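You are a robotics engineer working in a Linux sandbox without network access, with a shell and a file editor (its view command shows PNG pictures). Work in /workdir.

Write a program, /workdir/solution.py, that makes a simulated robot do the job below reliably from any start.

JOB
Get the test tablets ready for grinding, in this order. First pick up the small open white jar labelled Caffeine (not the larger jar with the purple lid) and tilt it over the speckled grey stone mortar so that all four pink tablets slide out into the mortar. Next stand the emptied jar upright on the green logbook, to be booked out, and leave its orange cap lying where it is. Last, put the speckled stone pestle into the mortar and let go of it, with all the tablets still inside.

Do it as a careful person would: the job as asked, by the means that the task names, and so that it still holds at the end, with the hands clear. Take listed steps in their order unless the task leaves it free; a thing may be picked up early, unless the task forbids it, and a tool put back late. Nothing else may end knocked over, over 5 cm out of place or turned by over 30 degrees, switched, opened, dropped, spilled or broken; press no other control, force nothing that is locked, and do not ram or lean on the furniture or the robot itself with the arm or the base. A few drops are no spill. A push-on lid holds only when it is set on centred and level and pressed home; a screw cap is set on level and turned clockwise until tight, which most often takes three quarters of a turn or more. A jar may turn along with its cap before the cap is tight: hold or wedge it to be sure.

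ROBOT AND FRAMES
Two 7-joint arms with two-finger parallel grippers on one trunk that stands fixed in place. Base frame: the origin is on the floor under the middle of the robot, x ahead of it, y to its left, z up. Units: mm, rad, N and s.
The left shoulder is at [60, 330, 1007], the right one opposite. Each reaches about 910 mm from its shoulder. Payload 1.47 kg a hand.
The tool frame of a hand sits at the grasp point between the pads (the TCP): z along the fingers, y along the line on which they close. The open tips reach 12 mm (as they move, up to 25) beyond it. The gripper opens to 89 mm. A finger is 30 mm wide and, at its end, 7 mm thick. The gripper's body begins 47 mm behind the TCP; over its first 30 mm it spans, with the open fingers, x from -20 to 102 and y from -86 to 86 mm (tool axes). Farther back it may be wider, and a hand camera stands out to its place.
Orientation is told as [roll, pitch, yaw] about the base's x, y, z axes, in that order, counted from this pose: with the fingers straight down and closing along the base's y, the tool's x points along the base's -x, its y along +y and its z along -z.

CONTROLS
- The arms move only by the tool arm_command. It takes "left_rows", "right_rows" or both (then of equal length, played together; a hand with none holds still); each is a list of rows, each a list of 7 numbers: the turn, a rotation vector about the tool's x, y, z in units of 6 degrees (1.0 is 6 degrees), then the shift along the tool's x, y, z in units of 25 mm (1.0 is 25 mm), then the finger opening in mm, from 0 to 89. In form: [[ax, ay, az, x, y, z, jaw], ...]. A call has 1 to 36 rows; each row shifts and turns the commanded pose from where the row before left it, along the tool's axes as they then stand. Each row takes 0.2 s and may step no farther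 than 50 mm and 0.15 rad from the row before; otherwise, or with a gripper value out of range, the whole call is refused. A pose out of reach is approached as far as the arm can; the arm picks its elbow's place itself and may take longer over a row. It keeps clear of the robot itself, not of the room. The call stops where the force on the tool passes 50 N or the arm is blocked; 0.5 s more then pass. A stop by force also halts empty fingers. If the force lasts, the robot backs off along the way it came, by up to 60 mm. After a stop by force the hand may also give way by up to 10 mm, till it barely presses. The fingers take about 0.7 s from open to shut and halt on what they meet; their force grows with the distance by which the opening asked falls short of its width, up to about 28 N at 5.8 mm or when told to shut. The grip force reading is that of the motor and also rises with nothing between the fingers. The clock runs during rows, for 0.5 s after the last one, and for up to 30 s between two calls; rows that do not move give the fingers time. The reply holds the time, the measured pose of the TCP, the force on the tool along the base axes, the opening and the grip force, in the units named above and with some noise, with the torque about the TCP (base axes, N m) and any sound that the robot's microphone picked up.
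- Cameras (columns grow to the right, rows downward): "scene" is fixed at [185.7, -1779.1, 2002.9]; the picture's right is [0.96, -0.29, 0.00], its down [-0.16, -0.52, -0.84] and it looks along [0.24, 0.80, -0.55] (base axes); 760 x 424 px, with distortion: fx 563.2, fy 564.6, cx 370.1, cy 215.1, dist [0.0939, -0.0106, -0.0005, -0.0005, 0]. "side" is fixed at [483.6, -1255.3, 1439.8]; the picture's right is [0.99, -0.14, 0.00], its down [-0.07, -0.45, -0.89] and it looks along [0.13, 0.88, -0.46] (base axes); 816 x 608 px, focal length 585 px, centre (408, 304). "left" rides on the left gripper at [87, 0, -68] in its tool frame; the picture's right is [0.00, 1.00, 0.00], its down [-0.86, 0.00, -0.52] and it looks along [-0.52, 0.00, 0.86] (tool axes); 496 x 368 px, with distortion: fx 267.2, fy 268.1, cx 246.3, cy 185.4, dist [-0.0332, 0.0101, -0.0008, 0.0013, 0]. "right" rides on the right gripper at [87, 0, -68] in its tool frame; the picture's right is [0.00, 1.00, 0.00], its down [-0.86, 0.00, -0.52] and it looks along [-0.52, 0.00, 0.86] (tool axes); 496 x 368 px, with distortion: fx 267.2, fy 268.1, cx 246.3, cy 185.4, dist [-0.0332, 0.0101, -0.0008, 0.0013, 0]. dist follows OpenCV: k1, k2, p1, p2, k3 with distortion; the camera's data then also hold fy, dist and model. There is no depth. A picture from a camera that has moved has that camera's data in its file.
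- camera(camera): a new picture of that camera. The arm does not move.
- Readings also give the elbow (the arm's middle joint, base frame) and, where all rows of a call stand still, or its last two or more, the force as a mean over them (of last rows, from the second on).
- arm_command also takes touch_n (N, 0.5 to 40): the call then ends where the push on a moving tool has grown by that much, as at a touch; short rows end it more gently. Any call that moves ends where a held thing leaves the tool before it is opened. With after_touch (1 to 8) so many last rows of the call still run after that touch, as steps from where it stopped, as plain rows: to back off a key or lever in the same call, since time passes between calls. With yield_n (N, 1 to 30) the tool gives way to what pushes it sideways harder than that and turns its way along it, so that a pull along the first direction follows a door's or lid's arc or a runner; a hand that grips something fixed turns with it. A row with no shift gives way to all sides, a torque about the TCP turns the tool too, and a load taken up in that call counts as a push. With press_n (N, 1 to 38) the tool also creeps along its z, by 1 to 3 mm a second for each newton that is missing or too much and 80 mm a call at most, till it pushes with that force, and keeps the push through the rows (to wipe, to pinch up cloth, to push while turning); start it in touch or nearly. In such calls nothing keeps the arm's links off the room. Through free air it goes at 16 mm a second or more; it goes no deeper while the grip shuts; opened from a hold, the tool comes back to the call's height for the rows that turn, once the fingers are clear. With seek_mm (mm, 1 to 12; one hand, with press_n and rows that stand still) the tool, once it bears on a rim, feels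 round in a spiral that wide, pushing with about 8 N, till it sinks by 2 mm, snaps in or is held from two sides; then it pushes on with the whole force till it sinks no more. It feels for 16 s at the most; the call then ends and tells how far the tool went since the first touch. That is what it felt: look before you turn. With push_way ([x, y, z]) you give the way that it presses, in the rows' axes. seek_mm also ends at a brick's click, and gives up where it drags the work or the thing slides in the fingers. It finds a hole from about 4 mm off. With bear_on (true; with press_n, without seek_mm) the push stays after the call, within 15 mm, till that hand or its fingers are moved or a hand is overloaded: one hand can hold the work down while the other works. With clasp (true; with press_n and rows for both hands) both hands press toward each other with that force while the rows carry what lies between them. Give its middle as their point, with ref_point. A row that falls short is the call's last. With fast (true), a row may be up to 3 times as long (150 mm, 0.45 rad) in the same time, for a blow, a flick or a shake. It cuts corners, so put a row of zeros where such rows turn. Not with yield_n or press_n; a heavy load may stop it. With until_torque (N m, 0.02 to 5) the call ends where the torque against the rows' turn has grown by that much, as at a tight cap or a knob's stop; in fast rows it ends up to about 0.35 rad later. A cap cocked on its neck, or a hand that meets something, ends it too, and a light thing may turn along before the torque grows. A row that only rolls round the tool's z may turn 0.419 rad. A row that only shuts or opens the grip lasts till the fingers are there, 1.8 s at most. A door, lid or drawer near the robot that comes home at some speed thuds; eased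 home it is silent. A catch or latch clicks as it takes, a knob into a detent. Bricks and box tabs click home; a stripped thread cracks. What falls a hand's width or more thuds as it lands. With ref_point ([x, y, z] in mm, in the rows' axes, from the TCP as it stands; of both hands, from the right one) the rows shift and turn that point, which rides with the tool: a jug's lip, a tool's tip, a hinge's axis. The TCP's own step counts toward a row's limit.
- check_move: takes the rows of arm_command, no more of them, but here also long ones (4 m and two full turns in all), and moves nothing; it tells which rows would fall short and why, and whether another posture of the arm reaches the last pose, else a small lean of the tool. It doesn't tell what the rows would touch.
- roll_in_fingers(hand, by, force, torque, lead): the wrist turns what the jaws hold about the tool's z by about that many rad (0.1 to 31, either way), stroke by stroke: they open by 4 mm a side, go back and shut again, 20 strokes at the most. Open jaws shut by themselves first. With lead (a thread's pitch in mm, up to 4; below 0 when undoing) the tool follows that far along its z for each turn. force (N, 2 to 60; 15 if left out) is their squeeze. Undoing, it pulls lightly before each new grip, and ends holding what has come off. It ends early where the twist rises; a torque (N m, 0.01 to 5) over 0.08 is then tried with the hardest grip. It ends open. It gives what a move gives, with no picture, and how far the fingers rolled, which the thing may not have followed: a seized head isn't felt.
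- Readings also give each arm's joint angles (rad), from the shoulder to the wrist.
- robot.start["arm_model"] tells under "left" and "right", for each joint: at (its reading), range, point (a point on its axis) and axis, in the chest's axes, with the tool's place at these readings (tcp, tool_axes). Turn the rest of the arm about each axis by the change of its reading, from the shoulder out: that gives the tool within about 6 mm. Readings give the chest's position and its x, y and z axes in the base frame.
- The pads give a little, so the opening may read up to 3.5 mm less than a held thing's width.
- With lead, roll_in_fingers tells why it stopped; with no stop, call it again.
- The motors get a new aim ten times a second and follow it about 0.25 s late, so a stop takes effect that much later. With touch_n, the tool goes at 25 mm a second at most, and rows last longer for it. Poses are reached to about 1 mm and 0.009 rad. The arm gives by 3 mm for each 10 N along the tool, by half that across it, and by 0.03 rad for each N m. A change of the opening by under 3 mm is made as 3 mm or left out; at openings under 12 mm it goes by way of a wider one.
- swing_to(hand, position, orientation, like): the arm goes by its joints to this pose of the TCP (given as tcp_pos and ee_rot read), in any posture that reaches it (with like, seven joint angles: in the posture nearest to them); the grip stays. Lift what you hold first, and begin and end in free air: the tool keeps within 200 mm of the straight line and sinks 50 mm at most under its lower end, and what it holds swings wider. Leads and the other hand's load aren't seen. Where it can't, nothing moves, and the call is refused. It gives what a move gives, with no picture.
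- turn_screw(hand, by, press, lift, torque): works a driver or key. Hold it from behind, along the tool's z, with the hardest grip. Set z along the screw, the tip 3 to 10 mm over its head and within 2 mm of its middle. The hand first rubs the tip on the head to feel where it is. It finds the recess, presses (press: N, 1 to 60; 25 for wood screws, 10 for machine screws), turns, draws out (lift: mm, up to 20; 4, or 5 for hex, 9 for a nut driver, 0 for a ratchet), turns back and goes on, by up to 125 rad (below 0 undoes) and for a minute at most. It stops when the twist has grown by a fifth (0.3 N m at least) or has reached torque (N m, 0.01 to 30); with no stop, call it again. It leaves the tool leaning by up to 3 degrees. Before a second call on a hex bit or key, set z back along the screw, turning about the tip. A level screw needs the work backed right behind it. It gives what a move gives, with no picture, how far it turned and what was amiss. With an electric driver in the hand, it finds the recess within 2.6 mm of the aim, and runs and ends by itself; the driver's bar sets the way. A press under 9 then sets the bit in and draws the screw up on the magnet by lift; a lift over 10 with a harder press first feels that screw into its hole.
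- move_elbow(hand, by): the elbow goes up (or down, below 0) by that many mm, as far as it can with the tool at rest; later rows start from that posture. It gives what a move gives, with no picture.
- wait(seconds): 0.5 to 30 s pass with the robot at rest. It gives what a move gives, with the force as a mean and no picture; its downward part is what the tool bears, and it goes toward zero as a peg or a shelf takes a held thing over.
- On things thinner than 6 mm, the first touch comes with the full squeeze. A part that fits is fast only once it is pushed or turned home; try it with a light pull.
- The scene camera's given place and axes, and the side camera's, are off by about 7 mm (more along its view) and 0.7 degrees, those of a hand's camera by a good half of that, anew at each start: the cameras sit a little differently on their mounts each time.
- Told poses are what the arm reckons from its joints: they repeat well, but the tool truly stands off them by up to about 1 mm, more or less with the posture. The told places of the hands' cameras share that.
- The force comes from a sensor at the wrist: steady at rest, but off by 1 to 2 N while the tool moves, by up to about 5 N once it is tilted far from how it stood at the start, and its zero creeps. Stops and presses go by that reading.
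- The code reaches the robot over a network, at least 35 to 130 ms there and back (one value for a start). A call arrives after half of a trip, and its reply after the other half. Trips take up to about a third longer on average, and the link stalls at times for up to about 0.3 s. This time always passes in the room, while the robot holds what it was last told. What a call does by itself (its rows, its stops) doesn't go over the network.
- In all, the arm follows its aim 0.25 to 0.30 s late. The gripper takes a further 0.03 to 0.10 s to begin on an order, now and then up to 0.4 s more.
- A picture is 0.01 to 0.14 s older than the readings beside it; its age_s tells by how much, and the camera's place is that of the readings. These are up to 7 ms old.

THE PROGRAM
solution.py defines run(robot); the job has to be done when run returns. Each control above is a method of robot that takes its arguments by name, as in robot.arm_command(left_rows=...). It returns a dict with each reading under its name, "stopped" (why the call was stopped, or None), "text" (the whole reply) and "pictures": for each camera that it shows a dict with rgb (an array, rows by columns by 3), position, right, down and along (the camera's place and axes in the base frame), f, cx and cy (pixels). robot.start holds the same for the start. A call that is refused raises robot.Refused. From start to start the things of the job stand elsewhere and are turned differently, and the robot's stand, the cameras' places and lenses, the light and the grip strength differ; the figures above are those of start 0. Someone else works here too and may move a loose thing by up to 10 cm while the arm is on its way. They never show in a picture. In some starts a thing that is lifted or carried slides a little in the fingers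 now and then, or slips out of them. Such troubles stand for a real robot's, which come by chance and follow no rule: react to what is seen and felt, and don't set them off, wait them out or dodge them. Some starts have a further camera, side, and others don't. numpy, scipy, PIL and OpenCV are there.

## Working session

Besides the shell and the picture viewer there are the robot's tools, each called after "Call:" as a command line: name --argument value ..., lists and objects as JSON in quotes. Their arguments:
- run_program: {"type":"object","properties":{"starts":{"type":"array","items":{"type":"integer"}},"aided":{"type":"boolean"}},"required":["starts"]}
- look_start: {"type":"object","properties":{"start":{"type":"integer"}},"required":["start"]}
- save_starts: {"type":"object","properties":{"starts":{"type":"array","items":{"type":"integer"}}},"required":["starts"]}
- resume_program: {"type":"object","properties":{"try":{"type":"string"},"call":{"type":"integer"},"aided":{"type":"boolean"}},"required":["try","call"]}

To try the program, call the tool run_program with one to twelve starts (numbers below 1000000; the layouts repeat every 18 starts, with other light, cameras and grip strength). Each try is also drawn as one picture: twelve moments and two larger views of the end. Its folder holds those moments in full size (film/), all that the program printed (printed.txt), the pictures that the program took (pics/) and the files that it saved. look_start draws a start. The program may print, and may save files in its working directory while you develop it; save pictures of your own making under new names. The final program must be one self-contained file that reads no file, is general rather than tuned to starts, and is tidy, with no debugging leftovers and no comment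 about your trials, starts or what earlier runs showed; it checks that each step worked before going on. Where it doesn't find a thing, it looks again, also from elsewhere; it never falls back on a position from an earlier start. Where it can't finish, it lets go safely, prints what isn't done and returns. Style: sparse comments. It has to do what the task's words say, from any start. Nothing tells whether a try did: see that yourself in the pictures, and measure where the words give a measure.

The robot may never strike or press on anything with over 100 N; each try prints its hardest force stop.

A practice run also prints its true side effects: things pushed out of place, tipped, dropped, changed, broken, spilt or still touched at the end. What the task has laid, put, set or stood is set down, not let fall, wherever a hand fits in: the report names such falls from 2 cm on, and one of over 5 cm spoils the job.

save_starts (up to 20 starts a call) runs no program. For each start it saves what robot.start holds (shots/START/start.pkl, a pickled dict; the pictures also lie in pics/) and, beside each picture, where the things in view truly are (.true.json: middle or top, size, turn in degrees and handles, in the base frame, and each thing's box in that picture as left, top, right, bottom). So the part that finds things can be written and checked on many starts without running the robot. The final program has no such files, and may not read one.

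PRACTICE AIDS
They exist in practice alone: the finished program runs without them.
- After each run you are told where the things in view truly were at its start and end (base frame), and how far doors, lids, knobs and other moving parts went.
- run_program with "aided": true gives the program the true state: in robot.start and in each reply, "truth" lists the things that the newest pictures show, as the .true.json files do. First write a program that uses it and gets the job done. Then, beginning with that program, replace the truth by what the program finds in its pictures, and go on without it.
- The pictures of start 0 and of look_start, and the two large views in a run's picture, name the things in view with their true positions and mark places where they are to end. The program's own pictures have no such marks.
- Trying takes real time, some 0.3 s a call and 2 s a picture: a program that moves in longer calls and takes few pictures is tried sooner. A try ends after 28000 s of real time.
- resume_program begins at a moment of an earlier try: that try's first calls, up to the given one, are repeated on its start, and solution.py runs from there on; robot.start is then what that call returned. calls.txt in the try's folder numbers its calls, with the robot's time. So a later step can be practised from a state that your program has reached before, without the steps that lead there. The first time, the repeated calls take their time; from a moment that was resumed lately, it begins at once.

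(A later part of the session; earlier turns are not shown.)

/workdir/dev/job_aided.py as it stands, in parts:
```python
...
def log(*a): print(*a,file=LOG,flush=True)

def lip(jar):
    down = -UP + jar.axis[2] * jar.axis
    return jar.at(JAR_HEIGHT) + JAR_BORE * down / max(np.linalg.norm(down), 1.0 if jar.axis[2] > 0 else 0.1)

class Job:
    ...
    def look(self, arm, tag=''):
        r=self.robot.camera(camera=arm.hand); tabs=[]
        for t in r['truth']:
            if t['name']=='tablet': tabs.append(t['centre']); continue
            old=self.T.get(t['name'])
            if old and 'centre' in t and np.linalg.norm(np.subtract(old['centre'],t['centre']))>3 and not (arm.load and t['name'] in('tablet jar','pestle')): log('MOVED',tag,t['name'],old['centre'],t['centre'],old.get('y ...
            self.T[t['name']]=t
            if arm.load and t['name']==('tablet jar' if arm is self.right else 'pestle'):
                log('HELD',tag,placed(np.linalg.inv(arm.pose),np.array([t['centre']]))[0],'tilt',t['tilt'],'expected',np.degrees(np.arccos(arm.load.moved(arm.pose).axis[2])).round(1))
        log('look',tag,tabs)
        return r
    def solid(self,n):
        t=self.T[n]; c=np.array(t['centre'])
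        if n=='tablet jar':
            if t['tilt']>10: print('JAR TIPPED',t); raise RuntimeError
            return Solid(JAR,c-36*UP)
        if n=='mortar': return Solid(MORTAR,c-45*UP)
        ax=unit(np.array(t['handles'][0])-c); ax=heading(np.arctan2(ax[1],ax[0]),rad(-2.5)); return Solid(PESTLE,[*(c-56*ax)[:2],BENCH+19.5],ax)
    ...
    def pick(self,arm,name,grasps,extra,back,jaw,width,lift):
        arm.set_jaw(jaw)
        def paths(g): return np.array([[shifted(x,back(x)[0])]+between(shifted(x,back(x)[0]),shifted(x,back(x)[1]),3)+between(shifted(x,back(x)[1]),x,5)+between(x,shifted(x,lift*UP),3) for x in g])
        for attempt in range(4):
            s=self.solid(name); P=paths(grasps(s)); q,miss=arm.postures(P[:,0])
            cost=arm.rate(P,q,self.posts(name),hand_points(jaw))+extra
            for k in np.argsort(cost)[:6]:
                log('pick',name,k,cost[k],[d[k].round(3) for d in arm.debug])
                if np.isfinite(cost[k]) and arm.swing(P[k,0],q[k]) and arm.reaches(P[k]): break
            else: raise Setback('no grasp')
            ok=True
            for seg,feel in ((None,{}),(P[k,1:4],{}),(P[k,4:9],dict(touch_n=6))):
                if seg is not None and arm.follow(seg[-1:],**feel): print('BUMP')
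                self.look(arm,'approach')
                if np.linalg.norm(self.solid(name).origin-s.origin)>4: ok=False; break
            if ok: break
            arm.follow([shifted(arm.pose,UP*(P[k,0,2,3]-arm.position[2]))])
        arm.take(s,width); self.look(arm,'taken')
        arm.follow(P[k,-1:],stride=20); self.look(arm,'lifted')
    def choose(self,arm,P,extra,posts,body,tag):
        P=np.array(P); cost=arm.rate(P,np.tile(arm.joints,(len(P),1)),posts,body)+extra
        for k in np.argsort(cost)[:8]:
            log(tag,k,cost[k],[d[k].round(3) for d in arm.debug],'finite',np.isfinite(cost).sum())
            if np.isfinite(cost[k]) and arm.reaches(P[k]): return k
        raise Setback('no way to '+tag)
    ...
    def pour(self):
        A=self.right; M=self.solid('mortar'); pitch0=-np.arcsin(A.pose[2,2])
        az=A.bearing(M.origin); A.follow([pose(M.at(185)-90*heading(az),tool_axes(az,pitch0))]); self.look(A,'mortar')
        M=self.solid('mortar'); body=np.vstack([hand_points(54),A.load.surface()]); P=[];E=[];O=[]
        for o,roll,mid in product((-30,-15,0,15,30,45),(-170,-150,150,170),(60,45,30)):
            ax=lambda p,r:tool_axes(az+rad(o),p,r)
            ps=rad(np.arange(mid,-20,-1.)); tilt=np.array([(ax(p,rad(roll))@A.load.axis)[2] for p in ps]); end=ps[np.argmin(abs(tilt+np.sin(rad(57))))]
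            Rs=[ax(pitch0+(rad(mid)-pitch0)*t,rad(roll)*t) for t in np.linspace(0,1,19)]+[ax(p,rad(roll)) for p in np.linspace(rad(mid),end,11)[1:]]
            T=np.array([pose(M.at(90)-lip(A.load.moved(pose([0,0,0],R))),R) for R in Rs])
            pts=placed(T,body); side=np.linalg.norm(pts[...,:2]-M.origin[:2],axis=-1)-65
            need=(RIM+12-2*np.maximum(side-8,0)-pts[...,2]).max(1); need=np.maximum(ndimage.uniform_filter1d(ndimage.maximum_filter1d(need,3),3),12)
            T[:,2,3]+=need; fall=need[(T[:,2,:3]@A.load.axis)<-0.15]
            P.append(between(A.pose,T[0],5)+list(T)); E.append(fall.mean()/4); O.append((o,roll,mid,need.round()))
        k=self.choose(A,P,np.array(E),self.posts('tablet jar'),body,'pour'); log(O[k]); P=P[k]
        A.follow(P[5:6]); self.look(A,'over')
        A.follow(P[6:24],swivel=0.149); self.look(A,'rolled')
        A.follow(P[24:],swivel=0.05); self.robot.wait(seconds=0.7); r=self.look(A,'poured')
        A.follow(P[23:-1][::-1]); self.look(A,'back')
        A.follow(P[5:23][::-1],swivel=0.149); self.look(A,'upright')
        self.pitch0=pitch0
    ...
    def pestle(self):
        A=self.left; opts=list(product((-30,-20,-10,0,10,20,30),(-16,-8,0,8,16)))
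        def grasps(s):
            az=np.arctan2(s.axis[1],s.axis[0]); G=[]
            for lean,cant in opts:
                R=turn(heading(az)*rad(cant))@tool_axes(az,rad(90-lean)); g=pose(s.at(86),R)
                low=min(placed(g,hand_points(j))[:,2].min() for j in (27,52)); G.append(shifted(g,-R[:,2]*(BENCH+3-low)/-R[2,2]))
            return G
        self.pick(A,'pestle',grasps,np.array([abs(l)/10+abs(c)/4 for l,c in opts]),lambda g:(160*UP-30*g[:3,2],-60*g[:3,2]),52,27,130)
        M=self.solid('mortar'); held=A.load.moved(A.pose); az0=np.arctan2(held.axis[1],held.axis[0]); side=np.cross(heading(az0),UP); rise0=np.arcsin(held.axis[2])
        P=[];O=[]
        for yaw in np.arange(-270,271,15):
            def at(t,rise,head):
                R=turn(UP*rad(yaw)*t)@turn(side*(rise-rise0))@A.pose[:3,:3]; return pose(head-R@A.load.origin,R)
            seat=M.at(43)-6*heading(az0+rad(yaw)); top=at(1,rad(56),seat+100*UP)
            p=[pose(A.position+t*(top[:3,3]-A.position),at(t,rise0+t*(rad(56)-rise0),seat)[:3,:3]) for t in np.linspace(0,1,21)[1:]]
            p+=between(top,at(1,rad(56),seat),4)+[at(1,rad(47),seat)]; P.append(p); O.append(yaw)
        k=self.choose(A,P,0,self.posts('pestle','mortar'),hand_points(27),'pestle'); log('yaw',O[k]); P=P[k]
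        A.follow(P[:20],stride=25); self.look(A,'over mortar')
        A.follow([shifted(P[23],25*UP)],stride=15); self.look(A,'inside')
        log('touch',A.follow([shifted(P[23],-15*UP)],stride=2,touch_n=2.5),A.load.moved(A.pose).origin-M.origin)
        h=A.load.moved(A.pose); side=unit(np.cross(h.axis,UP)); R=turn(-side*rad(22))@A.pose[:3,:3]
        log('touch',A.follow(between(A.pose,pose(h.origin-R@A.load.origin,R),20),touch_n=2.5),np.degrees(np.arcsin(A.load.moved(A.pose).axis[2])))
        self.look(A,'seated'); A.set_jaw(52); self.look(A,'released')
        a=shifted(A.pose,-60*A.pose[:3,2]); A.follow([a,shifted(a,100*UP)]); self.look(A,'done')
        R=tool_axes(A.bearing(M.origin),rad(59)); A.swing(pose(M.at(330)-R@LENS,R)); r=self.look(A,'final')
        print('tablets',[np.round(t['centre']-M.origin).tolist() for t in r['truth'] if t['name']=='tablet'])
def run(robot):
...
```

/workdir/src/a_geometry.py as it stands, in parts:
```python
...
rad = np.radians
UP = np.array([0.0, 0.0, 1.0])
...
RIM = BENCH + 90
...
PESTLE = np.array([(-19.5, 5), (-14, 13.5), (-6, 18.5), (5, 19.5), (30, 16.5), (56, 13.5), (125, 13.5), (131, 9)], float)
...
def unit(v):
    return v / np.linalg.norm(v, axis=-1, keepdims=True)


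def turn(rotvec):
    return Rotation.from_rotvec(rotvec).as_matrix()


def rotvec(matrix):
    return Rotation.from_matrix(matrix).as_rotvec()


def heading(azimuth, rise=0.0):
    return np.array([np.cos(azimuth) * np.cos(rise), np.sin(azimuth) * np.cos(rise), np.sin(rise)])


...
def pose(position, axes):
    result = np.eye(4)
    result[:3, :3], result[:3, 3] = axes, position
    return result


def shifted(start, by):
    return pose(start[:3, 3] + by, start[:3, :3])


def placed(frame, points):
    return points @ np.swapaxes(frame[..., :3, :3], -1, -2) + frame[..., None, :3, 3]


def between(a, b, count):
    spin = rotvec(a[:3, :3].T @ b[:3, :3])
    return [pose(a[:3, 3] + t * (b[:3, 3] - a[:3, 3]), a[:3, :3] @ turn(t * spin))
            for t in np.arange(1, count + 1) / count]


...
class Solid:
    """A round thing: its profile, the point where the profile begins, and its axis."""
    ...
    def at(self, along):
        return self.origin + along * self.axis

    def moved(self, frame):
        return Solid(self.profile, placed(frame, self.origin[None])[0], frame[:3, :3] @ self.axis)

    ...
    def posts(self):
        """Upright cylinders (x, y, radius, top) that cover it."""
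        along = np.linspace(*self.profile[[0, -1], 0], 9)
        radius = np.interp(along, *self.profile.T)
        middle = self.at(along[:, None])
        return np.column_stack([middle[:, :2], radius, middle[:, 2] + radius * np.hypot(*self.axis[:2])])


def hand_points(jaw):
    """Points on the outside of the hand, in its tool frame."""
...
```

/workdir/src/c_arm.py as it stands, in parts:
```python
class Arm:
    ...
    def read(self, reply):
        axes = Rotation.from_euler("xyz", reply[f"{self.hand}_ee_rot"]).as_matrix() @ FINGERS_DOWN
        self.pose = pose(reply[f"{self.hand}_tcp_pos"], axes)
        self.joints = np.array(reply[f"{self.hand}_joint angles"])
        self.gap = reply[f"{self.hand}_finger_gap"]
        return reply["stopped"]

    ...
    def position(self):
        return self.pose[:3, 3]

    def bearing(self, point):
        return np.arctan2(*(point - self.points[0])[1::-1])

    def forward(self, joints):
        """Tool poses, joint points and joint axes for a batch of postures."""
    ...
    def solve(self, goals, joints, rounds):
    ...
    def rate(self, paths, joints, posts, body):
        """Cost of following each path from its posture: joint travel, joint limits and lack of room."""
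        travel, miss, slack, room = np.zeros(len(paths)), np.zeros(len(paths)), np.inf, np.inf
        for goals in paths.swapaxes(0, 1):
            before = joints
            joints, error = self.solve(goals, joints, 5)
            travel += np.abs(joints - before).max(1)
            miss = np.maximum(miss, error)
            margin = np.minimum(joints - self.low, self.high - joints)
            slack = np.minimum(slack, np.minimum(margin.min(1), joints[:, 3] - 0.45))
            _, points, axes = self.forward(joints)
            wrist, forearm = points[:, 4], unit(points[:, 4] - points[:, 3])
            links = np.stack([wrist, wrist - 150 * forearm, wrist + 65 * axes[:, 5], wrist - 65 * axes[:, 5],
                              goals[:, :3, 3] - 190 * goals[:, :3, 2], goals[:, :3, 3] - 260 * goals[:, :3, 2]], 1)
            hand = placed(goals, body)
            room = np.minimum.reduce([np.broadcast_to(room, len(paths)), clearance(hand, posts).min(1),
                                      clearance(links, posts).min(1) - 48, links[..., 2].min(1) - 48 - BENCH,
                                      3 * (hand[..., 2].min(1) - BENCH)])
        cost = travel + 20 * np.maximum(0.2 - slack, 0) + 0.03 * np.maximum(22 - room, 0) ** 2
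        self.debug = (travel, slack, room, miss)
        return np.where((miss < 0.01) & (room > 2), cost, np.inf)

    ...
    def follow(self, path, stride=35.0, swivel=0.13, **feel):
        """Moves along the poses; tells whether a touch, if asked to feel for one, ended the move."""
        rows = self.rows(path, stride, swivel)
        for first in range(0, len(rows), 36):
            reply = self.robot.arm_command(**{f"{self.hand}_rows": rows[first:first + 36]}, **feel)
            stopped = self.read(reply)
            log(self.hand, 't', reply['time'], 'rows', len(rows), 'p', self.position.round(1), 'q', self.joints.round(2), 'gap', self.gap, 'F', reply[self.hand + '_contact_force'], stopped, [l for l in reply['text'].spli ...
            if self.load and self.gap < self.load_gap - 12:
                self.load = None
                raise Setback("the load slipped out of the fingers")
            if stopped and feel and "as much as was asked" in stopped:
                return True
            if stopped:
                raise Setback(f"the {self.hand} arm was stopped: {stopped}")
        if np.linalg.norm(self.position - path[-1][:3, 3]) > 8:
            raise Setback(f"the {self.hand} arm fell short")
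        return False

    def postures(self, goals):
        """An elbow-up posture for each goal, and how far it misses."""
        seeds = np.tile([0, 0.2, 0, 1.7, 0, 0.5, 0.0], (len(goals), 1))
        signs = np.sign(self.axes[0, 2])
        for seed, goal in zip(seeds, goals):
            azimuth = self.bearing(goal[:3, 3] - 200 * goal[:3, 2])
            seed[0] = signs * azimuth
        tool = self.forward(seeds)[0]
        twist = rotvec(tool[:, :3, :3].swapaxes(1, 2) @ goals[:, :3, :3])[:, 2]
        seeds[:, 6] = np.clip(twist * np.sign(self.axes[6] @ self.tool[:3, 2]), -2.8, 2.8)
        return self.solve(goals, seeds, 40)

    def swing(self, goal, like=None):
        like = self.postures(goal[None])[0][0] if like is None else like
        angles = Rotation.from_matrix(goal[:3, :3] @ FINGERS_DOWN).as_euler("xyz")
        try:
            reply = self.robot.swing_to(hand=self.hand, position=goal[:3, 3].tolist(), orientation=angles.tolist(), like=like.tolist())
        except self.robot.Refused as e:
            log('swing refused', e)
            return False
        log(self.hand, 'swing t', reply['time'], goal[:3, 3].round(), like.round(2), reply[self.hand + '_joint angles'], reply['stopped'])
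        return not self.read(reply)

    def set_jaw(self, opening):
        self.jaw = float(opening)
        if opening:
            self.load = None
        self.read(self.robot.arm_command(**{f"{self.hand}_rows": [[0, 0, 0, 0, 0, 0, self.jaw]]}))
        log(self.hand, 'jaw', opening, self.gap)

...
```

```bash
cd /workdir; grep -v -E "MOVED|^look [a-z ]* \[\]" runs/006_start0/log.txt | cut -c1-330 | tail -n +6
```

```text
left t 11.3 rows 7 p [ 431.9  450.6 1181.1] q [-0.14 -0.81 -0.21  2.4   0.11  0.82 -0.39] gap 89.0 F [-0.1, -0.2, -0.7] None ["left joints allow a turn about the tool's z of: [3.491, -4.014]"]
right t 13.1 rows 6 p [ 562.8 -560.7 1181.2] q [ 0.19 -0.26 -0.64  1.95  0.25  0.74 -0.61] gap 89.0 F [0.3, 0.7, 0.0] None ["right joints allow a turn about the tool's z of: [3.84, -3.316]"]
right t 16.0 rows 11 p [ 563.3  -40.2 1179.4] q [ 0.08 -0.1   0.55  1.81 -0.5   0.85  0.86] gap 89.0 F [0.0, 0.5, 0.1] None ["right joints allow a turn about the tool's z of: [3.142, -3.84]"]
right jaw 76 76.2
pick tablet jar 12 1.2552979084403373 [np.float64(1.255), np.float64(0.292), np.float64(29.394), np.float64(0.0)]
right swing t 19.7 [ 525. -293. 1042.] [ 0.08 -0.39  0.    2.86 -0.   -0.47  0.  ] [0.065, -0.389, 0.0, 2.862, -0.031, -0.469, 0.023] None
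look approach [[600.0, -299.0, 857.0], [606.0, -283.0, 857.0]]
right t 21.3 rows 4 p [ 545.1 -291.2  936.6] q [ 0.06  0.11  0.03  2.82  0.02 -0.93 -0.01] gap 76.2 F [0.1, 0.8, 0.2] None ["right joints allow a turn about the tool's z of: [3.142, -3.142]"]
look approach [[606.0, -283.0, 857.0]]
right t 24.8 rows 2 p [ 594.7 -288.3  891.5] q [ 0.05  0.39  0.02  2.62 -0.   -1.   -0.01] gap 76.2 F [0.5, 0.9, -0.2] None ["right joints allow a turn about the tool's z of: [5.061, -5.061]"]
look approach [[590.0, -277.0, 857.0], [584.0, -293.0, 857.0], [600.0, -299.0, 857.0], [606.0, -283.0, 857.0]]
right jaw 0 52.8
HELD taken [-4.65  0.35  2.81] tilt 0 expected 0.0
look taken [[590.0, -277.0, 857.0], [584.0, -294.0, 857.0], [600.0, -300.0, 857.0], [606.0, -283.0, 857.0]]
right t 28.8 rows 7 p [ 595.6 -287.7 1017.6] q [ 0.05 -0.06  0.03  2.65 -0.01 -0.57  0.01] gap 52.8 F [0.1, 1.1, -0.4] None ["right joints allow a turn about the tool's z of: [3.142, -3.142]"]
HELD lifted [-4.91  0.34  2.71] tilt 0 expected 0.0
look lifted [[591.0, -276.0, 983.0], [585.0, -293.0, 983.0], [601.0, -298.0, 983.0], [607.0, -282.0, 983.0]]
right t 30.7 rows 6 p [ 635.9  -90.4 1033.7] q [ 0.22  0.15  0.21  2.33  0.09 -0.46 -0.09] gap 52.8 F [0.1, 0.4, -0.6] None ["right joints allow a turn about the tool's z of: [5.585, -5.585]"]
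HELD mortar [-4.9  -1.26  2.98] tilt 0 expected 0.0
look mortar [[627.0, -80.0, 999.0], [627.0, -97.0, 999.0], [644.0, -98.0, 999.0], [645.0, -80.0, 999.0]]
pour 26 12.788652095507341 [np.float64(2.807), np.float64(0.733), np.float64(12.0), np.float64(0.0)] finite 39
(0, -170, 30, array([86., 86., 86., 85., 82., 78., 71., 64., 57., 51., 46., 41., 36., 32., 28., 23., 19., 16., 15., 14., 14., 15., 19., 25., 32., 40., 47., 53., 55.]))
right t 34.5 rows 3 p [716.3 -58.1 996.3] q [ 0.29  0.46  0.16  1.99  0.14 -0.44 -0.18] gap 52.8 F [0.3, 0.5, -0.1] None ["right joints allow a turn about the tool's z of: [5.934, -5.934]"]
HELD over [-5.42  0.17  3.29] tilt 0 expected 0.0
look over [[708.0, -48.0, 961.0], [708.0, -66.0, 961.0], [725.0, -67.0, 961.0], [726.0, -49.0, 961.0]]
right t 42.4 rows 36 p [731.9 -54.7 988.1] q [ 0.7   0.57 -0.58  1.74 -1.02 -0.38 -1.81] gap 52.8 F [0.7, 0.5, -0.1] None ["right joints allow a turn about the tool's z of: [6.283, -3.142]", 'heard: thud, thud']
HELD rolled [-3.83  1.6   3.23] tilt 124 expected 124.2
look rolled [[732.0, -56.0, 966.0]]
right t 45.1 rows 10 p [ 717.   -56.1 1032.3] q [ 1.1   0.86 -1.03  1.95 -0.2  -0.92 -2.15] gap 52.8 F [0.4, 0.9, -0.2] None ["right joints allow a turn about the tool's z of: [6.283, -2.443]"]
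HELD poured [-3.28 -0.89  3.43] tilt 147 expected 147.4
right t 49.2 rows 10 p [731.8 -53.3 988.6] q [ 0.71  0.58 -0.6   1.74 -1.04 -0.37 -1.78] gap 52.8 F [0.1, 1.1, -0.3] None ["right joints allow a turn about the tool's z of: [6.283, -3.142]"]
HELD back [-3.42  0.19  3.09] tilt 124 expected 124.1
right t 57.1 rows 36 p [717.5 -58.3 995. ] q [ 0.3   0.46  0.13  1.99  0.1  -0.44 -0.14] gap 52.8 F [0.2, 0.5, -0.1] None ["right joints allow a turn about the tool's z of: [5.934, -5.934]"]
HELD upright [-4.1  -1.02  3.01] tilt 0 expected 0.3
right t 58.3 rows 2 p [ 717.5  -57.8 1031. ] q [ 0.31  0.39  0.11  1.97  0.12 -0.35 -0.14] gap 52.8 F [0.2, 0.8, -0.4] None ["right joints allow a turn about the tool's z of: [6.109, -6.109]"]
right t 62.3 rows 17 p [ 547.7 -628.2 1029.7] q [-0.14  0.   -0.41  2.52 -0.02 -0.51  0.02] gap 52.8 F [-0.3, 1.3, -0.4] None ["right joints allow a turn about the tool's z of: [2.967, -2.967]"]
HELD book [-4.87  0.56  3.02] tilt 0 expected 0.3
right t 64.2 rows 6 p [ 625.8 -675.7  919.2] q [-0.24  0.56 -0.39  2.17 -0.17 -0.72  0.3 ] gap 52.8 F [-0.1, 1.3, -0.5] None ["right joints allow a turn about the tool's z of: [5.411, -5.411]"]
HELD above book [-5.49  0.14  2.9 ] tilt 0 expected 0.3
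right t 66.4 rows 10 p [ 627.4 -675.2  904.7] q [-0.24  0.61 -0.39  2.16 -0.16 -0.74  0.3 ] gap 52.8 F [-0.2, 0.8, 0.0] stopped in row 7 (right hand): the force on the tool changed by as much as was asked; the commanded pose now lies on the row's line, as far along as the tool got ["right joints allow a turn about the tool's z o
touch True [1.29 0.   0.3 ]
right jaw 76 75.5
right t 69.5 rows 6 p [ 566.2 -639.7 1054.5] q [-0.08  0.01 -0.48  2.42 -0.01 -0.42  0.01] gap 75.5 F [-0.3, 0.7, -0.4] None ["right joints allow a turn about the tool's z of: [2.967, -2.967]"]
right swing t 72.0 [ 433. -450. 1181.] [-0.45 -0.78 -0.    2.38  0.39  0.88 -0.6 ] [-0.45, -0.782, 0.002, 2.384, 0.393, 0.88, -0.602] None
left jaw 52 51.8
pick pestle 22 6.831302955189568 [np.float64(0.908), np.float64(0.0), np.float64(16.454), np.float64(0.008)]
left swing t 77.4 [ 610.  360. 1068.] [-0.15  0.46  0.15  1.12 -0.05  1.75 -3.05] [-0.147, 0.459, 0.133, 1.114, -0.044, 1.749, -3.072] None
left t 79.0 rows 4 p [614.5 361.3 938.3] q [-0.17  0.46  0.14  1.49 -0.05  1.37 -3.06] gap 51.8 F [0.3, 0.4, 0.5] None ["left joints allow a turn about the tool's z of: [0.0, -6.283]"]
left t 82.2 rows 2 p [605.3 358.6 878.2] q [-0.17  0.48  0.14  1.64 -0.06  1.21 -3.06] gap 51.8 F [0.5, -0.3, 0.0] None ["left joints allow a turn about the tool's z of: [0.0, -6.283]"]
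left jaw 0 26.9
HELD taken [-28.67   0.12   3.97] tilt 0 expected 92.5
left t 85.7 rows 7 p [ 604.1  359.3 1008.1] q [-0.18  0.41  0.16  1.36 -0.04  1.56 -3.07] gap 26.9 F [0.4, -0.4, -3.5] None ["left joints allow a turn about the tool's z of: [0.0, -6.283]"]
HELD lifted [-29.49   0.59  27.18] tilt 30 expected 92.0
pestle 31 5.40751436000259 [np.float64(4.883), np.float64(0.174), np.float64(73.835), np.float64(0.0)] finite 4
yaw 195
left t 95.1 rows 40 p [ 734.    -4.8 1062.5] q [ 1.43  0.92 -1.21  1.61  0.48  0.18  0.43] gap 26.9 F [-0.9, -0.2, -3.7] None ["left joints allow a turn about the tool's z of: [4.538, -2.967]"]
left t 96.8 rows 40 p [ 748.5  -45.4 1068.2] q [ 1.34  1.31 -1.51  1.14  0.42  0.7   0.98] gap 26.9 F [-0.4, -0.2, -4.1] None ["left joints allow a turn about the tool's z of: [4.538, -2.269]"]
HELD over mortar [-29.44  -0.88  27.19] tilt 89 expected 33.4
left t 98.5 rows 5 p [745.8 -46.7 985.2] q [ 1.38  1.42 -1.47  1.24  0.43  0.6   1.06] gap 26.2 F [-0.9, -0.5, -6.6] None ["left joints allow a turn about the tool's z of: [4.712, -2.269]"]
HELD setback [-2.99 -0.07 17.6 ] tilt 104 expected 33.9
look setback [[758.0, -43.0, 879.0], [746.0, -38.0, 887.0], [749.0, -29.0, 881.0], [764.0, -58.0, 882.0]]
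look setback [[758.0, -43.0, 878.0], [746.0, -38.0, 887.0], [749.0, -29.0, 881.0], [764.0, -58.0, 882.0]]
```

```bash
cd /workdir; python3 - <<'EOF'
import re
s=open('src/c_arm.py').read()
a=s.index("    def postures"); b=s.index("    def swing")
s=s[:a]+'''    def postures(self, goals, swivel=0.0):
        """An elbow-up posture for each goal, with the elbow leaning to one side by swivel."""
        seeds = np.tile([0, 0.4, 0, 1.7, 0, 0.6, 0.0], (len(goals), 1))
        seeds[:, 0] = [self.bearing(goal[:3, 3] - 200 * goal[:3, 2]) for goal in goals]
        seeds[:, 0] = seeds[:, 0] * np.sign(self.axes[0, 2]) + swivel
        seeds[:, 2] = -swivel
        for _ in range(2):
            twist = rotvec(self.forward(seeds)[0][:, :3, :3].swapaxes(1, 2) @ goals[:, :3, :3])[:, 2]
            seeds[:, 6] += twist * np.sign(self.axes[6] @ self.tool[:3, 2])
        seeds[:, 6] = np.clip(seeds[:, 6], -2.9, 2.9)
        return self.solve(goals, seeds, 30)[0]

'''+s[b:]
s=s.replace("self.postures(goal[None])[0][0]","self.postures(goal[None])[0]")
s=s.replace("links = np.stack([wrist, wrist","links = np.stack([points[:, 3], wrist, wrist")
s=s.replace("'F', reply[self.hand + '_contact_force'], stopped, [l for l in reply['text'].split('\\n') if not l.startswith(('left_', 'right_', 'chest', 'time', 'stopped'))])","'F', reply[self.hand + '_contact_force'], reply[self.hand + '_ft_torque'], reply[self.hand + '_grip_force'], stopped and stopped[:90], [l for l in reply['text'].split('\\n') if not l.startswith(('left_', 'right_', 'chest', 'time', 'stopped')) and 'joints allow' not in l])")
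open('src/c_arm.py','w').write(s)
s=open('dev/job_aided.py').read()
s=s.replace("if t['name']=='tablet': tabs","if t['name']=='test sieve': continue\n            if t['name']=='tablet': tabs")
s=s.replace("and not (arm.load and","and tag not in('stood','released','done') and not (arm.load and")
s=s.replace("""P=paths(grasps(s)); q,miss=arm.postures(P[:,0])
            cost=arm.rate(P,q,self.posts(name),hand_points(jaw))+extra""","""P=paths(grasps(s)); sw=np.repeat([0,-0.9,0.9],len(P)); P=np.tile(P,(3,1,1,1)); q=arm.postures(P[:,0],sw)
            cost=arm.rate(P,q,self.posts(name),hand_points(jaw))+np.tile(extra,3)+abs(sw)""")
s=s.replace("""                log('HELD',tag,placed(np.linalg.inv(arm.pose),np.array([t['centre']]))[0],'tilt',t['tilt'],'expected',np.degrees(np.arccos(arm.load.moved(arm.pose).axis[2])).round(1))""",
"""                h=arm.load.moved(arm.pose); c=np.array(t['centre']); ex=np.degrees(np.arccos(h.axis[2]))
                if arm is self.left: ex=abs(90-ex)
                dv=arm.pose[:3,:3].T@(c-h.at(36 if arm is self.right else 56))
                log('HELD',tag,dv,'tilt',t['tilt'],'expected',round(ex,1))
                if np.linalg.norm(dv)>4 or abs(t['tilt']-ex)>5: print('SLID',t['name'],tag,dv,t['tilt'],round(ex))
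                if arm is self.left:
                    ax=unit(np.array(t['handles'][0])-c); ax=heading(np.arctan2(ax[1],ax[0]),rad(t['tilt']-2)) if t['tilt']>6 else h.axis
                    arm.load=Solid(PESTLE,c-56*ax,ax).moved(np.linalg.inv(arm.pose))
                elif np.linalg.norm(dv)>4: arm.load.origin+=dv""")
s=s.replace("need=(RIM+12-2*np.maximum(side-8,0)-pts[...,2]).max(1)","need=(RIM+11-8*np.maximum(side-9,0)-pts[...,2]).max(1)")
s=s.replace("T=np.array([pose(M.at(90)-lip(","T=np.array([pose(M.at(90)-4*heading(az+rad(o))-lip(")
s=s.replace("np.maximum(ndimage.uniform_filter1d(ndimage.maximum_filter1d(need,3),3),12)","np.maximum(ndimage.uniform_filter1d(ndimage.maximum_filter1d(need,3),3),10)")
s=s.replace("pose(s.at(86),R)","pose(s.at(66),R)")
a=s.index("        M=self.solid('mortar'); held="); b=s.index("        self.look(A,'seated')")
s=s[:a]+'''        M=self.solid('mortar'); held=A.load.moved(A.pose); az0=np.arctan2(held.axis[1],held.axis[0]); side=np.cross(heading(az0),UP); rise0=np.arcsin(held.axis[2])
        P=[];O=[]
        for yaw,pull in product(np.arange(-270,271,15),(0,1)):
            ax=lambda t,u:turn(UP*rad(yaw)*t)@turn(side*u*(rad(56)-rise0))@A.pose[:3,:3]
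            R=ax(1,1); seat=pose(M.at(41)-7*heading(az0+rad(yaw))-R@A.load.origin,R); top=shifted(seat,90*UP)
            via=A.position.copy(); via[2]=top[2,3]
            if pull: via[:2]=(A.points[0]+520*heading(A.bearing((A.position+M.origin)/2)))[:2]
            p=[pose(A.position+t*(via-A.position),ax(t,t*t)) for t in np.linspace(0,1,17)[1:]]
            p+=between(p[-1],top,4)+between(top,seat,4); P.append(p); O.append((yaw,pull))
        k=self.choose(A,P,0,self.posts('pestle','mortar'),hand_points(27),'pestle'); log('yaw',O[k]); P=P[k]
        A.follow(P[:20],stride=25,swivel=0.149); self.look(A,'over mortar')
        R=A.pose[:3,:3]; M=self.solid('mortar'); h=A.load.moved(A.pose); seat=pose(M.at(41)-7*unit(h.axis*[1,1,0])-R@A.load.origin,R)
        A.follow([shifted(seat,90*UP)])
        log('touch',A.follow([shifted(seat,-15*UP)],stride=4,touch_n=3),A.load.moved(A.pose).origin-M.origin)
'''+s[b:]
s=s.replace("A.set_jaw(52); self.look(A,'released')","A.set_jaw(42); self.look(A,'released')")
s=s.replace("print('tablets',","print('pestle',np.array(self.T['pestle']['centre'])-M.origin,self.T['pestle']['tilt'],'tablets',")
s=s.replace("""        r=self.robot.camera(camera=arm.hand); tabs=[]""","""        r=self.robot.camera(camera=arm.hand); tabs=[]; PICS.append((tag,arm.hand,arm.pose.copy(),arm.gap,r['pictures'][arm.hand],r['truth'])); pickle.dump(PICS,open('pics.pkl','wb'))""")
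s="import pickle\nPICS=[]\n"+s
open('dev/job_aided.py','w').write(s)
EOF
cat src/a_geometry.py src/c_arm.py dev/job_aided.py > solution.py
```

```text
(no output)
```

Call:
run_program --starts '[0,2,3,4,5,7]' --aided true

```text
start 0: the program ran to its end; ended at 113 s after 72 calls; force stops 0; side effects: none; picture: runs/007_start0/film.png
truly, at the start (base frame, mm): tablet jar middle [595.0, -288.0, 886.0], turned 120.0 degrees; mortar middle [718.0, -57.0, 895.0], turned -176.0 degrees; sample logbook middle [627.0, -675.0, 856.0], turned 24.0 degrees; pestle middle [632.0, 362.0, 869.0], turned 6.0 degrees
truly, at the end (base frame, mm): tablet jar middle [628.0, -674.0, 899.0], turned 85.0 degrees; mortar middle [718.0, -57.0, 895.0], turned -176.0 degrees; tablet middle [687.0, -62.0, 882.0], turned 116.0 degrees; tablet middle [703.0, -37.0, 877.0], turned 35.0 degrees; tablet middle [698.0, -75.0, 877.0], turned -17.0 degrees; tablet middle [735.0, -37.0, 877.0], turned 78.0 degrees; sample logbook middle [627.0, -675.0, 856.0], turned 24.0 degrees; pestle middle [741.0, -74.0, 939.0], turned 141.0 degrees; granulate jar cap middle [848.0, -231.0, 927.0], turned -96.0 degrees; sampling spoon middle [848.0, 130.0, 857.0], turned -80.0 degrees; granulate jar middle [848.0, -231.0, 891.0], turned -96.0 degrees; tablet jar cap middle [770.0, -351.0, 858.0], turned -90.0 degrees; test sieve middle [1028.0, 0.0, 867.0], turned -90.0 degrees; rubber stamp middle [968.0, -270.0, 889.0], turned -90.0 degrees; prep bench fourth drawer middle [744.0, 140.0, 692.0], slid to 0.0 (shut 0.0, open 380.0); weighing boat middle [848.0, 300.0, 858.0], turned -85.0 degrees
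truly, parts that move: prep bench fifth drawer slides from 0 (shut) to 380 (open) mm: 0 at the start, 0 to 0 on the way, 0 at the end; prep bench fourth drawer slides from 0 (shut) to 380 (open) mm: 0 at the start, 0 to 0 on the way, 0 at the end; prep bench sixth top drawer slides from 0 (shut) to 380 (open) mm: 0 at the start, 0 to 0 on the way, 0 at the end; prep bench sixth medium drawer slides from 0 (shut) to 380 (open) mm: 0 at the start, 0 to 0 on the way, 0 at the end; prep bench third top drawer slides from 0 (shut) to 380 (open) mm: 0 at the start, 0 to 0 on the way, 0 at the end
pestle [ 23. -17.  89.] 52 tablets [[-31.0, -5.0, 32.0], [-15.0, 20.0, 27.0], [-20.0, -18.0, 27.0], [17.0, 20.0, 27.0]]

start 2: the program ran to its end; ended at 105 s after 71 calls; force stops 0; side effects: none; picture: runs/007_start2/film.png
truly, at the start (base frame, mm): tablet jar middle [577.0, -156.0, 886.0], turned 104.0 degrees; mortar middle [623.0, -19.0, 895.0], turned 113.0 degrees; sample logbook middle [645.0, -463.0, 856.0], turned 25.0 degrees; pestle middle [705.0, 169.0, 869.0], turned 95.0 degrees
truly, at the end (base frame, mm): tablet jar middle [645.0, -464.0, 899.0], turned 73.0 degrees; mortar middle [623.0, -19.0, 895.0], turned 113.0 degrees; tablet middle [610.0, 11.0, 882.0], turned 27.0 degrees; tablet middle [592.0, -20.0, 882.0], turned 115.0 degrees; sample logbook middle [645.0, -463.0, 856.0], turned 25.0 degrees; pestle middle [624.0, -42.0, 935.0], turned 88.0 degrees; granulate jar cap middle [889.0, -100.0, 927.0], turned -96.0 degrees; sampling spoon middle [848.0, 130.0, 857.0], turned -80.0 degrees; granulate jar middle [889.0, -100.0, 891.0], turned -96.0 degrees; tablet jar cap middle [811.0, -220.0, 858.0], turned -90.0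 degrees; prep bench fourth drawer middle [744.0, 140.0, 692.0], slid to 0.0 (shut 0.0, open 380.0)
truly, parts that move: prep bench fifth drawer slides from 0 (shut) to 380 (open) mm: 0 at the start, 0 to 0 on the way, 0 at the end; prep bench fourth drawer slides from 0 (shut) to 380 (open) mm: 0 at the start, 0 to 0 on the way, 0 at the end; prep bench sixth top drawer slides from 0 (shut) to 380 (open) mm: 0 at the start, 0 to 0 on the way, 0 at the end
pestle [  1. -23.  85.] 47 tablets [[-13.0, 30.0, 32.0], [-31.0, -1.0, 32.0]]

start 3: the program ran to its end; ended at 106 s after 71 calls; force stops 0; side effects: none; picture: runs/007_start3/film.png
truly, at the start (base frame, mm): tablet jar middle [538.0, -191.0, 886.0], turned -46.0 degrees; mortar middle [550.0, 25.0, 895.0], turned 10.0 degrees; sample logbook middle [592.0, -378.0, 856.0], turned 88.0 degrees; pestle middle [530.0, 360.0, 869.0], turned -87.0 degrees
truly, at the end (base frame, mm): tablet jar middle [592.0, -378.0, 899.0], turned -88.0 degrees; mortar middle [550.0, 25.0, 895.0], turned 10.0 degrees; tablet middle [544.0, -1.0, 877.0], turned -168.0 degrees; tablet middle [523.0, 7.0, 882.0], turned -81.0 degrees; tablet middle [529.0, 15.0, 877.0], turned 136.0 degrees; sample logbook middle [592.0, -378.0, 856.0], turned 88.0 degrees; pestle middle [565.0, 50.0, 939.0], turned -117.0 degrees; sampling spoon middle [798.0, 180.0, 857.0], turned -80.0 degrees; granulate jar cap middle [853.0, -50.0, 927.0], turned -96.0 degrees; tablet jar cap middle [775.0, -170.0, 858.0], turned -90.0 degrees; granulate jar middle [853.0, -50.0, 891.0], turned -96.0 degrees
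pestle [15. 25. 89.] 52 tablets [[-6.0, -26.0, 27.0], [-27.0, -18.0, 32.0], [-21.0, -10.0, 27.0]]

start 4: the program ran to its end; ended at 114 s after 71 calls; force stops 0; side effects: none; picture: runs/007_start4/film.png
truly, at the start (base frame, mm): tablet jar middle [548.0, 10.0, 886.0], turned -150.0 degrees; mortar middle [675.0, 187.0, 895.0], turned -159.0 degrees; sample logbook middle [681.0, -364.0, 856.0], turned -18.0 degrees; pestle middle [619.0, 412.0, 869.0], turned 19.0 degrees
truly, at the end (base frame, mm): tablet jar middle [695.0, -366.0, 899.0], turned 178.0 degrees; mortar middle [675.0, 187.0, 895.0], turned -159.0 degrees; tablet middle [703.0, 190.0, 882.0], turned 22.0 degrees; tablet middle [657.0, 164.0, 881.0], turned 75.0 degrees; tablet middle [689.0, 209.0, 877.0], turned -76.0 degrees; sample logbook middle [681.0, -364.0, 856.0], turned -18.0 degrees; pestle middle [670.0, 158.0, 940.0], turned 79.0 degrees; sampling spoon middle [798.0, 180.0, 857.0], turned -80.0 degrees; granulate jar cap middle [798.0, 11.0, 927.0], turned -96.0 degrees; granulate jar middle [798.0, 11.0, 891.0], turned -96.0 degrees; weighing boat middle [798.0, 350.0, 858.0], turned -85.0 degrees; beaker middle [798.0, 480.0, 886.0], turned -90.0 degrees; tablet jar cap middle [720.0, -109.0, 858.0], turned -90.0 degrees; prep bench fourth drawer middle [694.0, 190.0, 692.0], slid to 0.0 (shut 0.0, open 380.0); test sieve middle [978.0, 180.0, 867.0], turned -90.0 degrees; test sieve middle [978.0, 310.0, 867.0], turned -90.0 degrees
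truly, parts that move: prep bench fourth drawer slides from 0 (shut) to 380 (open) mm: 0 at the start, 0 to 0 on the way, 0 at the end; prep bench fifth drawer slides from 0 (shut) to 380 (open) mm: 0 at the start, 0 to 0 on the way, 0 at the end; prep bench third top drawer slides from 0 (shut) to 380 (open) mm: 0 at the start, 0 to 0 on the way, 0 at the end; prep bench third medium drawer slides from 0 (shut) to 380 (open) mm: 0 at the start, 0 to 0 on the way, 0 at the end
SLID tablet jar lifted [-16.55  -0.83   5.91] 6 0
SLID tablet jar over [-1.3   0.88 -0.19] 7 0
SLID tablet jar rolled [-1.63  0.12 -2.46] 109 124
SLID tablet jar poured [-3.35 -0.34 -1.92] 133 147
SLID tablet jar back [-1.66  0.6  -2.26] 109 124
SLID tablet jar upright [-2.54  1.16 -2.63] 17 0
SLID tablet jar book [-2.75  1.2  -2.1 ] 17 0
SLID tablet jar above book [-2.72 -0.18 -2.75] 17 0
pestle [ -5. -29.  90.] 53 tablets [[28.0, 3.0, 32.0], [14.0, 22.0, 27.0]]

start 5: the program ran to its end; ended at 106 s after 71 calls; force stops 0; side effects: none; picture: runs/007_start5/film.png
truly, at the start (base frame, mm): tablet jar middle [580.0, -206.0, 886.0], turned 168.0 degrees; mortar middle [722.0, 33.0, 895.0], turned -13.0 degrees; sample logbook middle [648.0, -490.0, 856.0], turned 171.0 degrees; pestle middle [706.0, 316.0, 869.0], turned 162.0 degrees
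truly, at the end (base frame, mm): tablet jar middle [651.0, -490.0, 899.0], turned 129.0 degrees; mortar middle [722.0, 33.0, 895.0], turned -13.0 degrees; tablet middle [734.0, 62.0, 877.0], turned -62.0 degrees; tablet middle [699.0, 37.0, 877.0], turned 172.0 degrees; tablet middle [704.0, 10.0, 882.0], turned -122.0 degrees; sample logbook middle [648.0, -490.0, 856.0], turned 171.0 degrees; pestle middle [730.0, 8.0, 938.0], turned 99.0 degrees; granulate jar cap middle [848.0, -127.0, 927.0], turned -96.0 degrees; granulate jar middle [848.0, -127.0, 891.0], turned -96.0 degrees; sampling spoon middle [848.0, 230.0, 857.0], turned -80.0 degrees; tablet jar cap middle [770.0, -247.0, 858.0], turned -90.0 degrees; test sieve middle [1028.0, 100.0, 867.0], turned -90.0 degrees; rubber stamp middle [968.0, -170.0, 889.0], turned -90.0 degrees; prep bench fourth drawer middle [744.0, 240.0, 692.0], slid to 0.0 (shut 0.0, open 380.0); test sieve middle [1028.0, 230.0, 867.0], turned -90.0 degrees; weighing boat middle [848.0, 400.0, 858.0], turned -85.0 degrees
truly, parts that move: prep bench fifth drawer slides from 0 (shut) to 380 (open) mm: 0 at the start, 0 to 0 on the way, 0 at the end; prep bench fourth drawer slides from 0 (shut) to 380 (open) mm: 0 at the start, 0 to 0 on the way, 0 at the end; prep bench sixth top drawer slides from 0 (shut) to 380 (open) mm: 0 at the start, 0 to 0 on the way, 0 at the end; prep bench sixth medium drawer slides from 0 (shut) to 380 (open) mm: 0 at the start, 0 to 0 on the way, 0 at the end
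SLID tablet jar book [-3.99  0.19 -2.93] 4 0
SLID pestle over mortar [-3.51  0.1   1.21] 61 56
pestle [  8. -25.  88.] 50 tablets [[12.0, 29.0, 27.0], [-23.0, 4.0, 27.0], [-18.0, -23.0, 32.0]]

start 7: the program ran to its end; ended at 110 s after 71 calls; force stops 0; side effects: none; picture: runs/007_start7/film.png
truly, at the start (base frame, mm): tablet jar middle [587.0, -296.0, 886.0], turned -111.0 degrees; mortar middle [636.0, -57.0, 895.0], turned 145.0 degrees; sample logbook middle [576.0, -476.0, 856.0], turned -168.0 degrees; pestle middle [589.0, 221.0, 869.0], turned -140.0 degrees
truly, at the end (base frame, mm): tablet jar middle [576.0, -476.0, 899.0], turned -130.0 degrees; mortar middle [636.0, -57.0, 895.0], turned 145.0 degrees; tablet middle [607.0, -67.0, 877.0], turned 137.0 degrees; tablet middle [607.0, -51.0, 881.0], turned -53.0 degrees; tablet middle [631.0, -36.0, 882.0], turned 48.0 degrees; sample logbook middle [576.0, -476.0, 856.0], turned -168.0 degrees; pestle middle [665.0, -50.0, 939.0], turned -152.0 degrees; granulate jar cap middle [798.0, -240.0, 927.0], turned -96.0 degrees; sampling spoon middle [798.0, 130.0, 857.0], turned -80.0 degrees; granulate jar middle [798.0, -240.0, 891.0], turned -96.0 degrees; tablet jar cap middle [720.0, -360.0, 858.0], turned -90.0 degrees; prep bench fourth drawer middle [694.0, 140.0, 692.0], slid to 0.0 (shut 0.0, open 380.0); test sieve middle [978.0, 0.0, 867.0], turned -90.0 degrees; rubber stamp middle [918.0, -270.0, 889.0], turned -90.0 degrees; weighing boat middle [798.0, 300.0, 858.0], turned -85.0 degrees
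truly, parts that move: prep bench fifth drawer slides from 0 (shut) to 380 (open) mm: 0 at the start, 0 to 0 on the way, 0 at the end; prep bench fourth drawer slides from 0 (shut) to 380 (open) mm: 0 at the start, 0 to 0 on the way, 0 at the end; prep bench sixth top drawer slides from 0 (shut) to 380 (open) mm: 0 at the start, 0 to 0 on the way, 0 at the end; prep bench third top drawer slides from 0 (shut) to 380 (open) mm: 0 at the start, 0 to 0 on the way, 0 at the end
pestle [29.  7. 89.] 52 tablets [[-29.0, -10.0, 27.0], [-29.0, 6.0, 31.0], [-5.0, 21.0, 32.0]]
```

```bash
cd /workdir; for s in 0 2 3 4 5 7; do grep -E "^(\(|touch|yaw|pour|pick|pestle|look (poured|rolled))" runs/007_start$s/log.txt | cut -c1-230 | sed 's/np.float64//g' | tr '\n' ';' | cut -c1-900; echo; done; grep -A6 "left jaw 0" runs/007_start0/log.txt | cut -c1-220; python3 - <<'EOF'
import pickle,cv2,numpy as np
P=pickle.load(open('runs/007_start4/pics.pkl','rb'))
ims=[]
for tag,h,T,gap,p,tr in P[5:]:
    im=cv2.resize(p['rgb'][:,:,::-1],None,fx=.6,fy=.6,interpolation=cv2.INTER_AREA); cv2.putText(im,tag,(4,14),0,.5,(0,255,255),1); ims.append(im)
while len(ims)%6: ims.append(ims[0]*0)
cv2.imwrite('v/m.png',np.vstack([np.hstack(ims[i:i+6]) for i in range(0,len(ims),6)]))
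EOF
```

```text
pick tablet jar 12 1.2552978572067834 [(1.255), (0.292), (29.396), (0.0)];pour 26 10.550776037029348 [(2.864), (0.676), (11.0), (0.0)] finite 27;(0, -170, 30, array([85., 85., 85., 84., 81., 77., 70., 63., 57., 51., 46., 41., 36., 32., 28., 23., 19., 16., 14., 13., 13., 13., 13., 13., 13., 13., 12., 12., 12.]));look rolled [];look poured [];touch True [ 0.39  0.76 -0.  ];pick pestle 2 9.231508044453573 [(0.985), (0.0), (15.555), (0.003)];pestle 54 4.1360735630387016 [(4.136), (0.219), (125.255), (0.0)] finite 7;yaw (np.int64(135), 0);touch True [-4.91  4.61 44.91];

pick tablet jar 12 1.2176731073678209 [(1.218), (0.321), (29.474), (0.0)];pour 35 10.866098775878058 [(3.143), (0.521), (11.0), (0.0)] finite 29;(0, 170, 30, array([85., 85., 85., 84., 81., 77., 70., 63., 56., 50., 45., 40., 36., 32., 28., 24., 20., 16., 14., 13., 13., 13., 13., 13., 13., 13., 12., 12., 12.]));look rolled [[629.0, -15.0, 965.0]];look poured [];touch True [ 0.23 -1.37 -0.3 ];pick pestle 27 3.9827555121416673 [(0.943), (0.351), (16.112), (0.0)];pestle 36 1.467533118167466 [(1.468), (0.588), (87.097), (0.0)] finite 17;yaw (np.int64(0), 0);touch True [-0.54  7.09 57.  ];

pick tablet jar 16 1.9033507243816765 [(1.403), (0.347), (65.04), (0.0)];pour 47 11.225255657817215 [(3.538), (0.399), (11.0), (0.0)] finite 18;(15, 170, 30, array([85., 85., 85., 84., 81., 77., 70., 63., 56., 51., 45., 40., 36., 32., 28., 23., 19., 16., 14., 13., 13., 13., 13., 13., 13., 13., 12., 12., 12.]));look rolled [[553.0, 37.0, 967.0]];look poured [];touch True [-0.23 -0.78 -0.2 ];pick pestle 17 1.7830287099112683 [(0.898), (0.985), (16.569), (0.0)];pestle 33 1.7640624124946274 [(1.764), (0.802), (150.47), (0.0)] finite 28;yaw (np.int64(-30), 1);touch True [-2.51 -5.75 45.07];

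pick tablet jar 12 1.0466064326012021 [(1.047), (0.489), (29.307), (0.0)];pour 14 12.493334820659962 [(3.716), (0.553), (11.0), (0.0)] finite 36;(-15, -170, 30, array([85., 85., 85., 84., 81., 77., 70., 62., 54., 46., 41., 38., 36., 34., 32., 30., 27., 24., 21., 18., 17., 16., 16., 16., 15., 15., 15., 16., 17.]));look rolled [[676.0, 174.0, 983.0], [677.0, 189.0, 979.0], [691.0, 179.0, 984.0]];look poured [[657.0, 164.0, 881.0]];touch True [ 0.2  -0.95  6.1 ];pick pestle 52 2.59133077594534 [(0.806), (0.291), (16.569), (0.0)];pestle 44 1.7181669948212048 [(1.718), (0.341), (126.758), (0.0)] finite 24;yaw (np.int64(60), 0);touch True [ 1.65  7.14 46.57];

pick tablet jar 12 1.2647166738752555 [(1.265), (0.285), (29.319), (0.0)];pour 14 10.821588134938025 [(3.165), (0.773), (11.0), (0.0)] finite 51;(-15, -170, 30, array([85., 85., 85., 84., 81., 77., 70., 63., 57., 51., 46., 40., 36., 32., 27., 23., 19., 16., 14., 13., 13., 13., 13., 13., 13., 13., 12., 12., 12.]));look rolled [[728.0, 31.0, 965.0]];look poured [];touch True [0.62 0.22 1.52];pick pestle 22 2.781209890636754 [(0.858), (0.67), (16.454), (0.0)];pestle 28 2.3613727904923767 [(2.361), (0.833), (110.153), (0.0)] finite 17;yaw (np.int64(-60), 0);touch True [-1.11  6.47 50.5 ];

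pick tablet jar 12 1.2956858135755138 [(1.296), (0.263), (29.365), (0.0)];pour 35 10.852660392218217 [(3.146), (0.527), (11.0), (0.0)] finite 31;(0, 170, 30, array([85., 85., 85., 84., 81., 77., 70., 63., 56., 51., 45., 40., 36., 32., 28., 24., 20., 16., 14., 13., 13., 13., 13., 13., 13., 13., 12., 12., 12.]));look rolled [[637.0, -50.0, 965.0]];look poured [];touch True [0.57 0.07 0.2 ];pick pestle 17 1.7433097666376014 [(0.858), (1.004), (16.569), (0.0)];pestle 35 2.2945151142721025 [(2.295), (0.906), (150.405), (0.0)] finite 19;yaw (np.int64(-15), 1);touch True [-5.96 -2.92 57.31];

left jaw 0 27.5
HELD taken [-0.88 -0.99 -1.74] tilt 0 expected 2.5
look taken []
left t 89.1 rows 7 p [ 613.2  360.3 1010.9] q [-0.04 -0.06 -0.01  2.19 -0.04  0.49 -3.06] gap 27.5 F [-0.6, -0.6, -3.7] [0.06, -0.03, 0.03] 27.4 None []
HELD lifted [-1.15  1.22  0.39] tilt 1 expected 2.7
look lifted []
pestle 54 4.1360735630387016 [np.float64(4.136), np.float64(0.219), np.float64(125.255), np.float64(0.0)] finite 7
```

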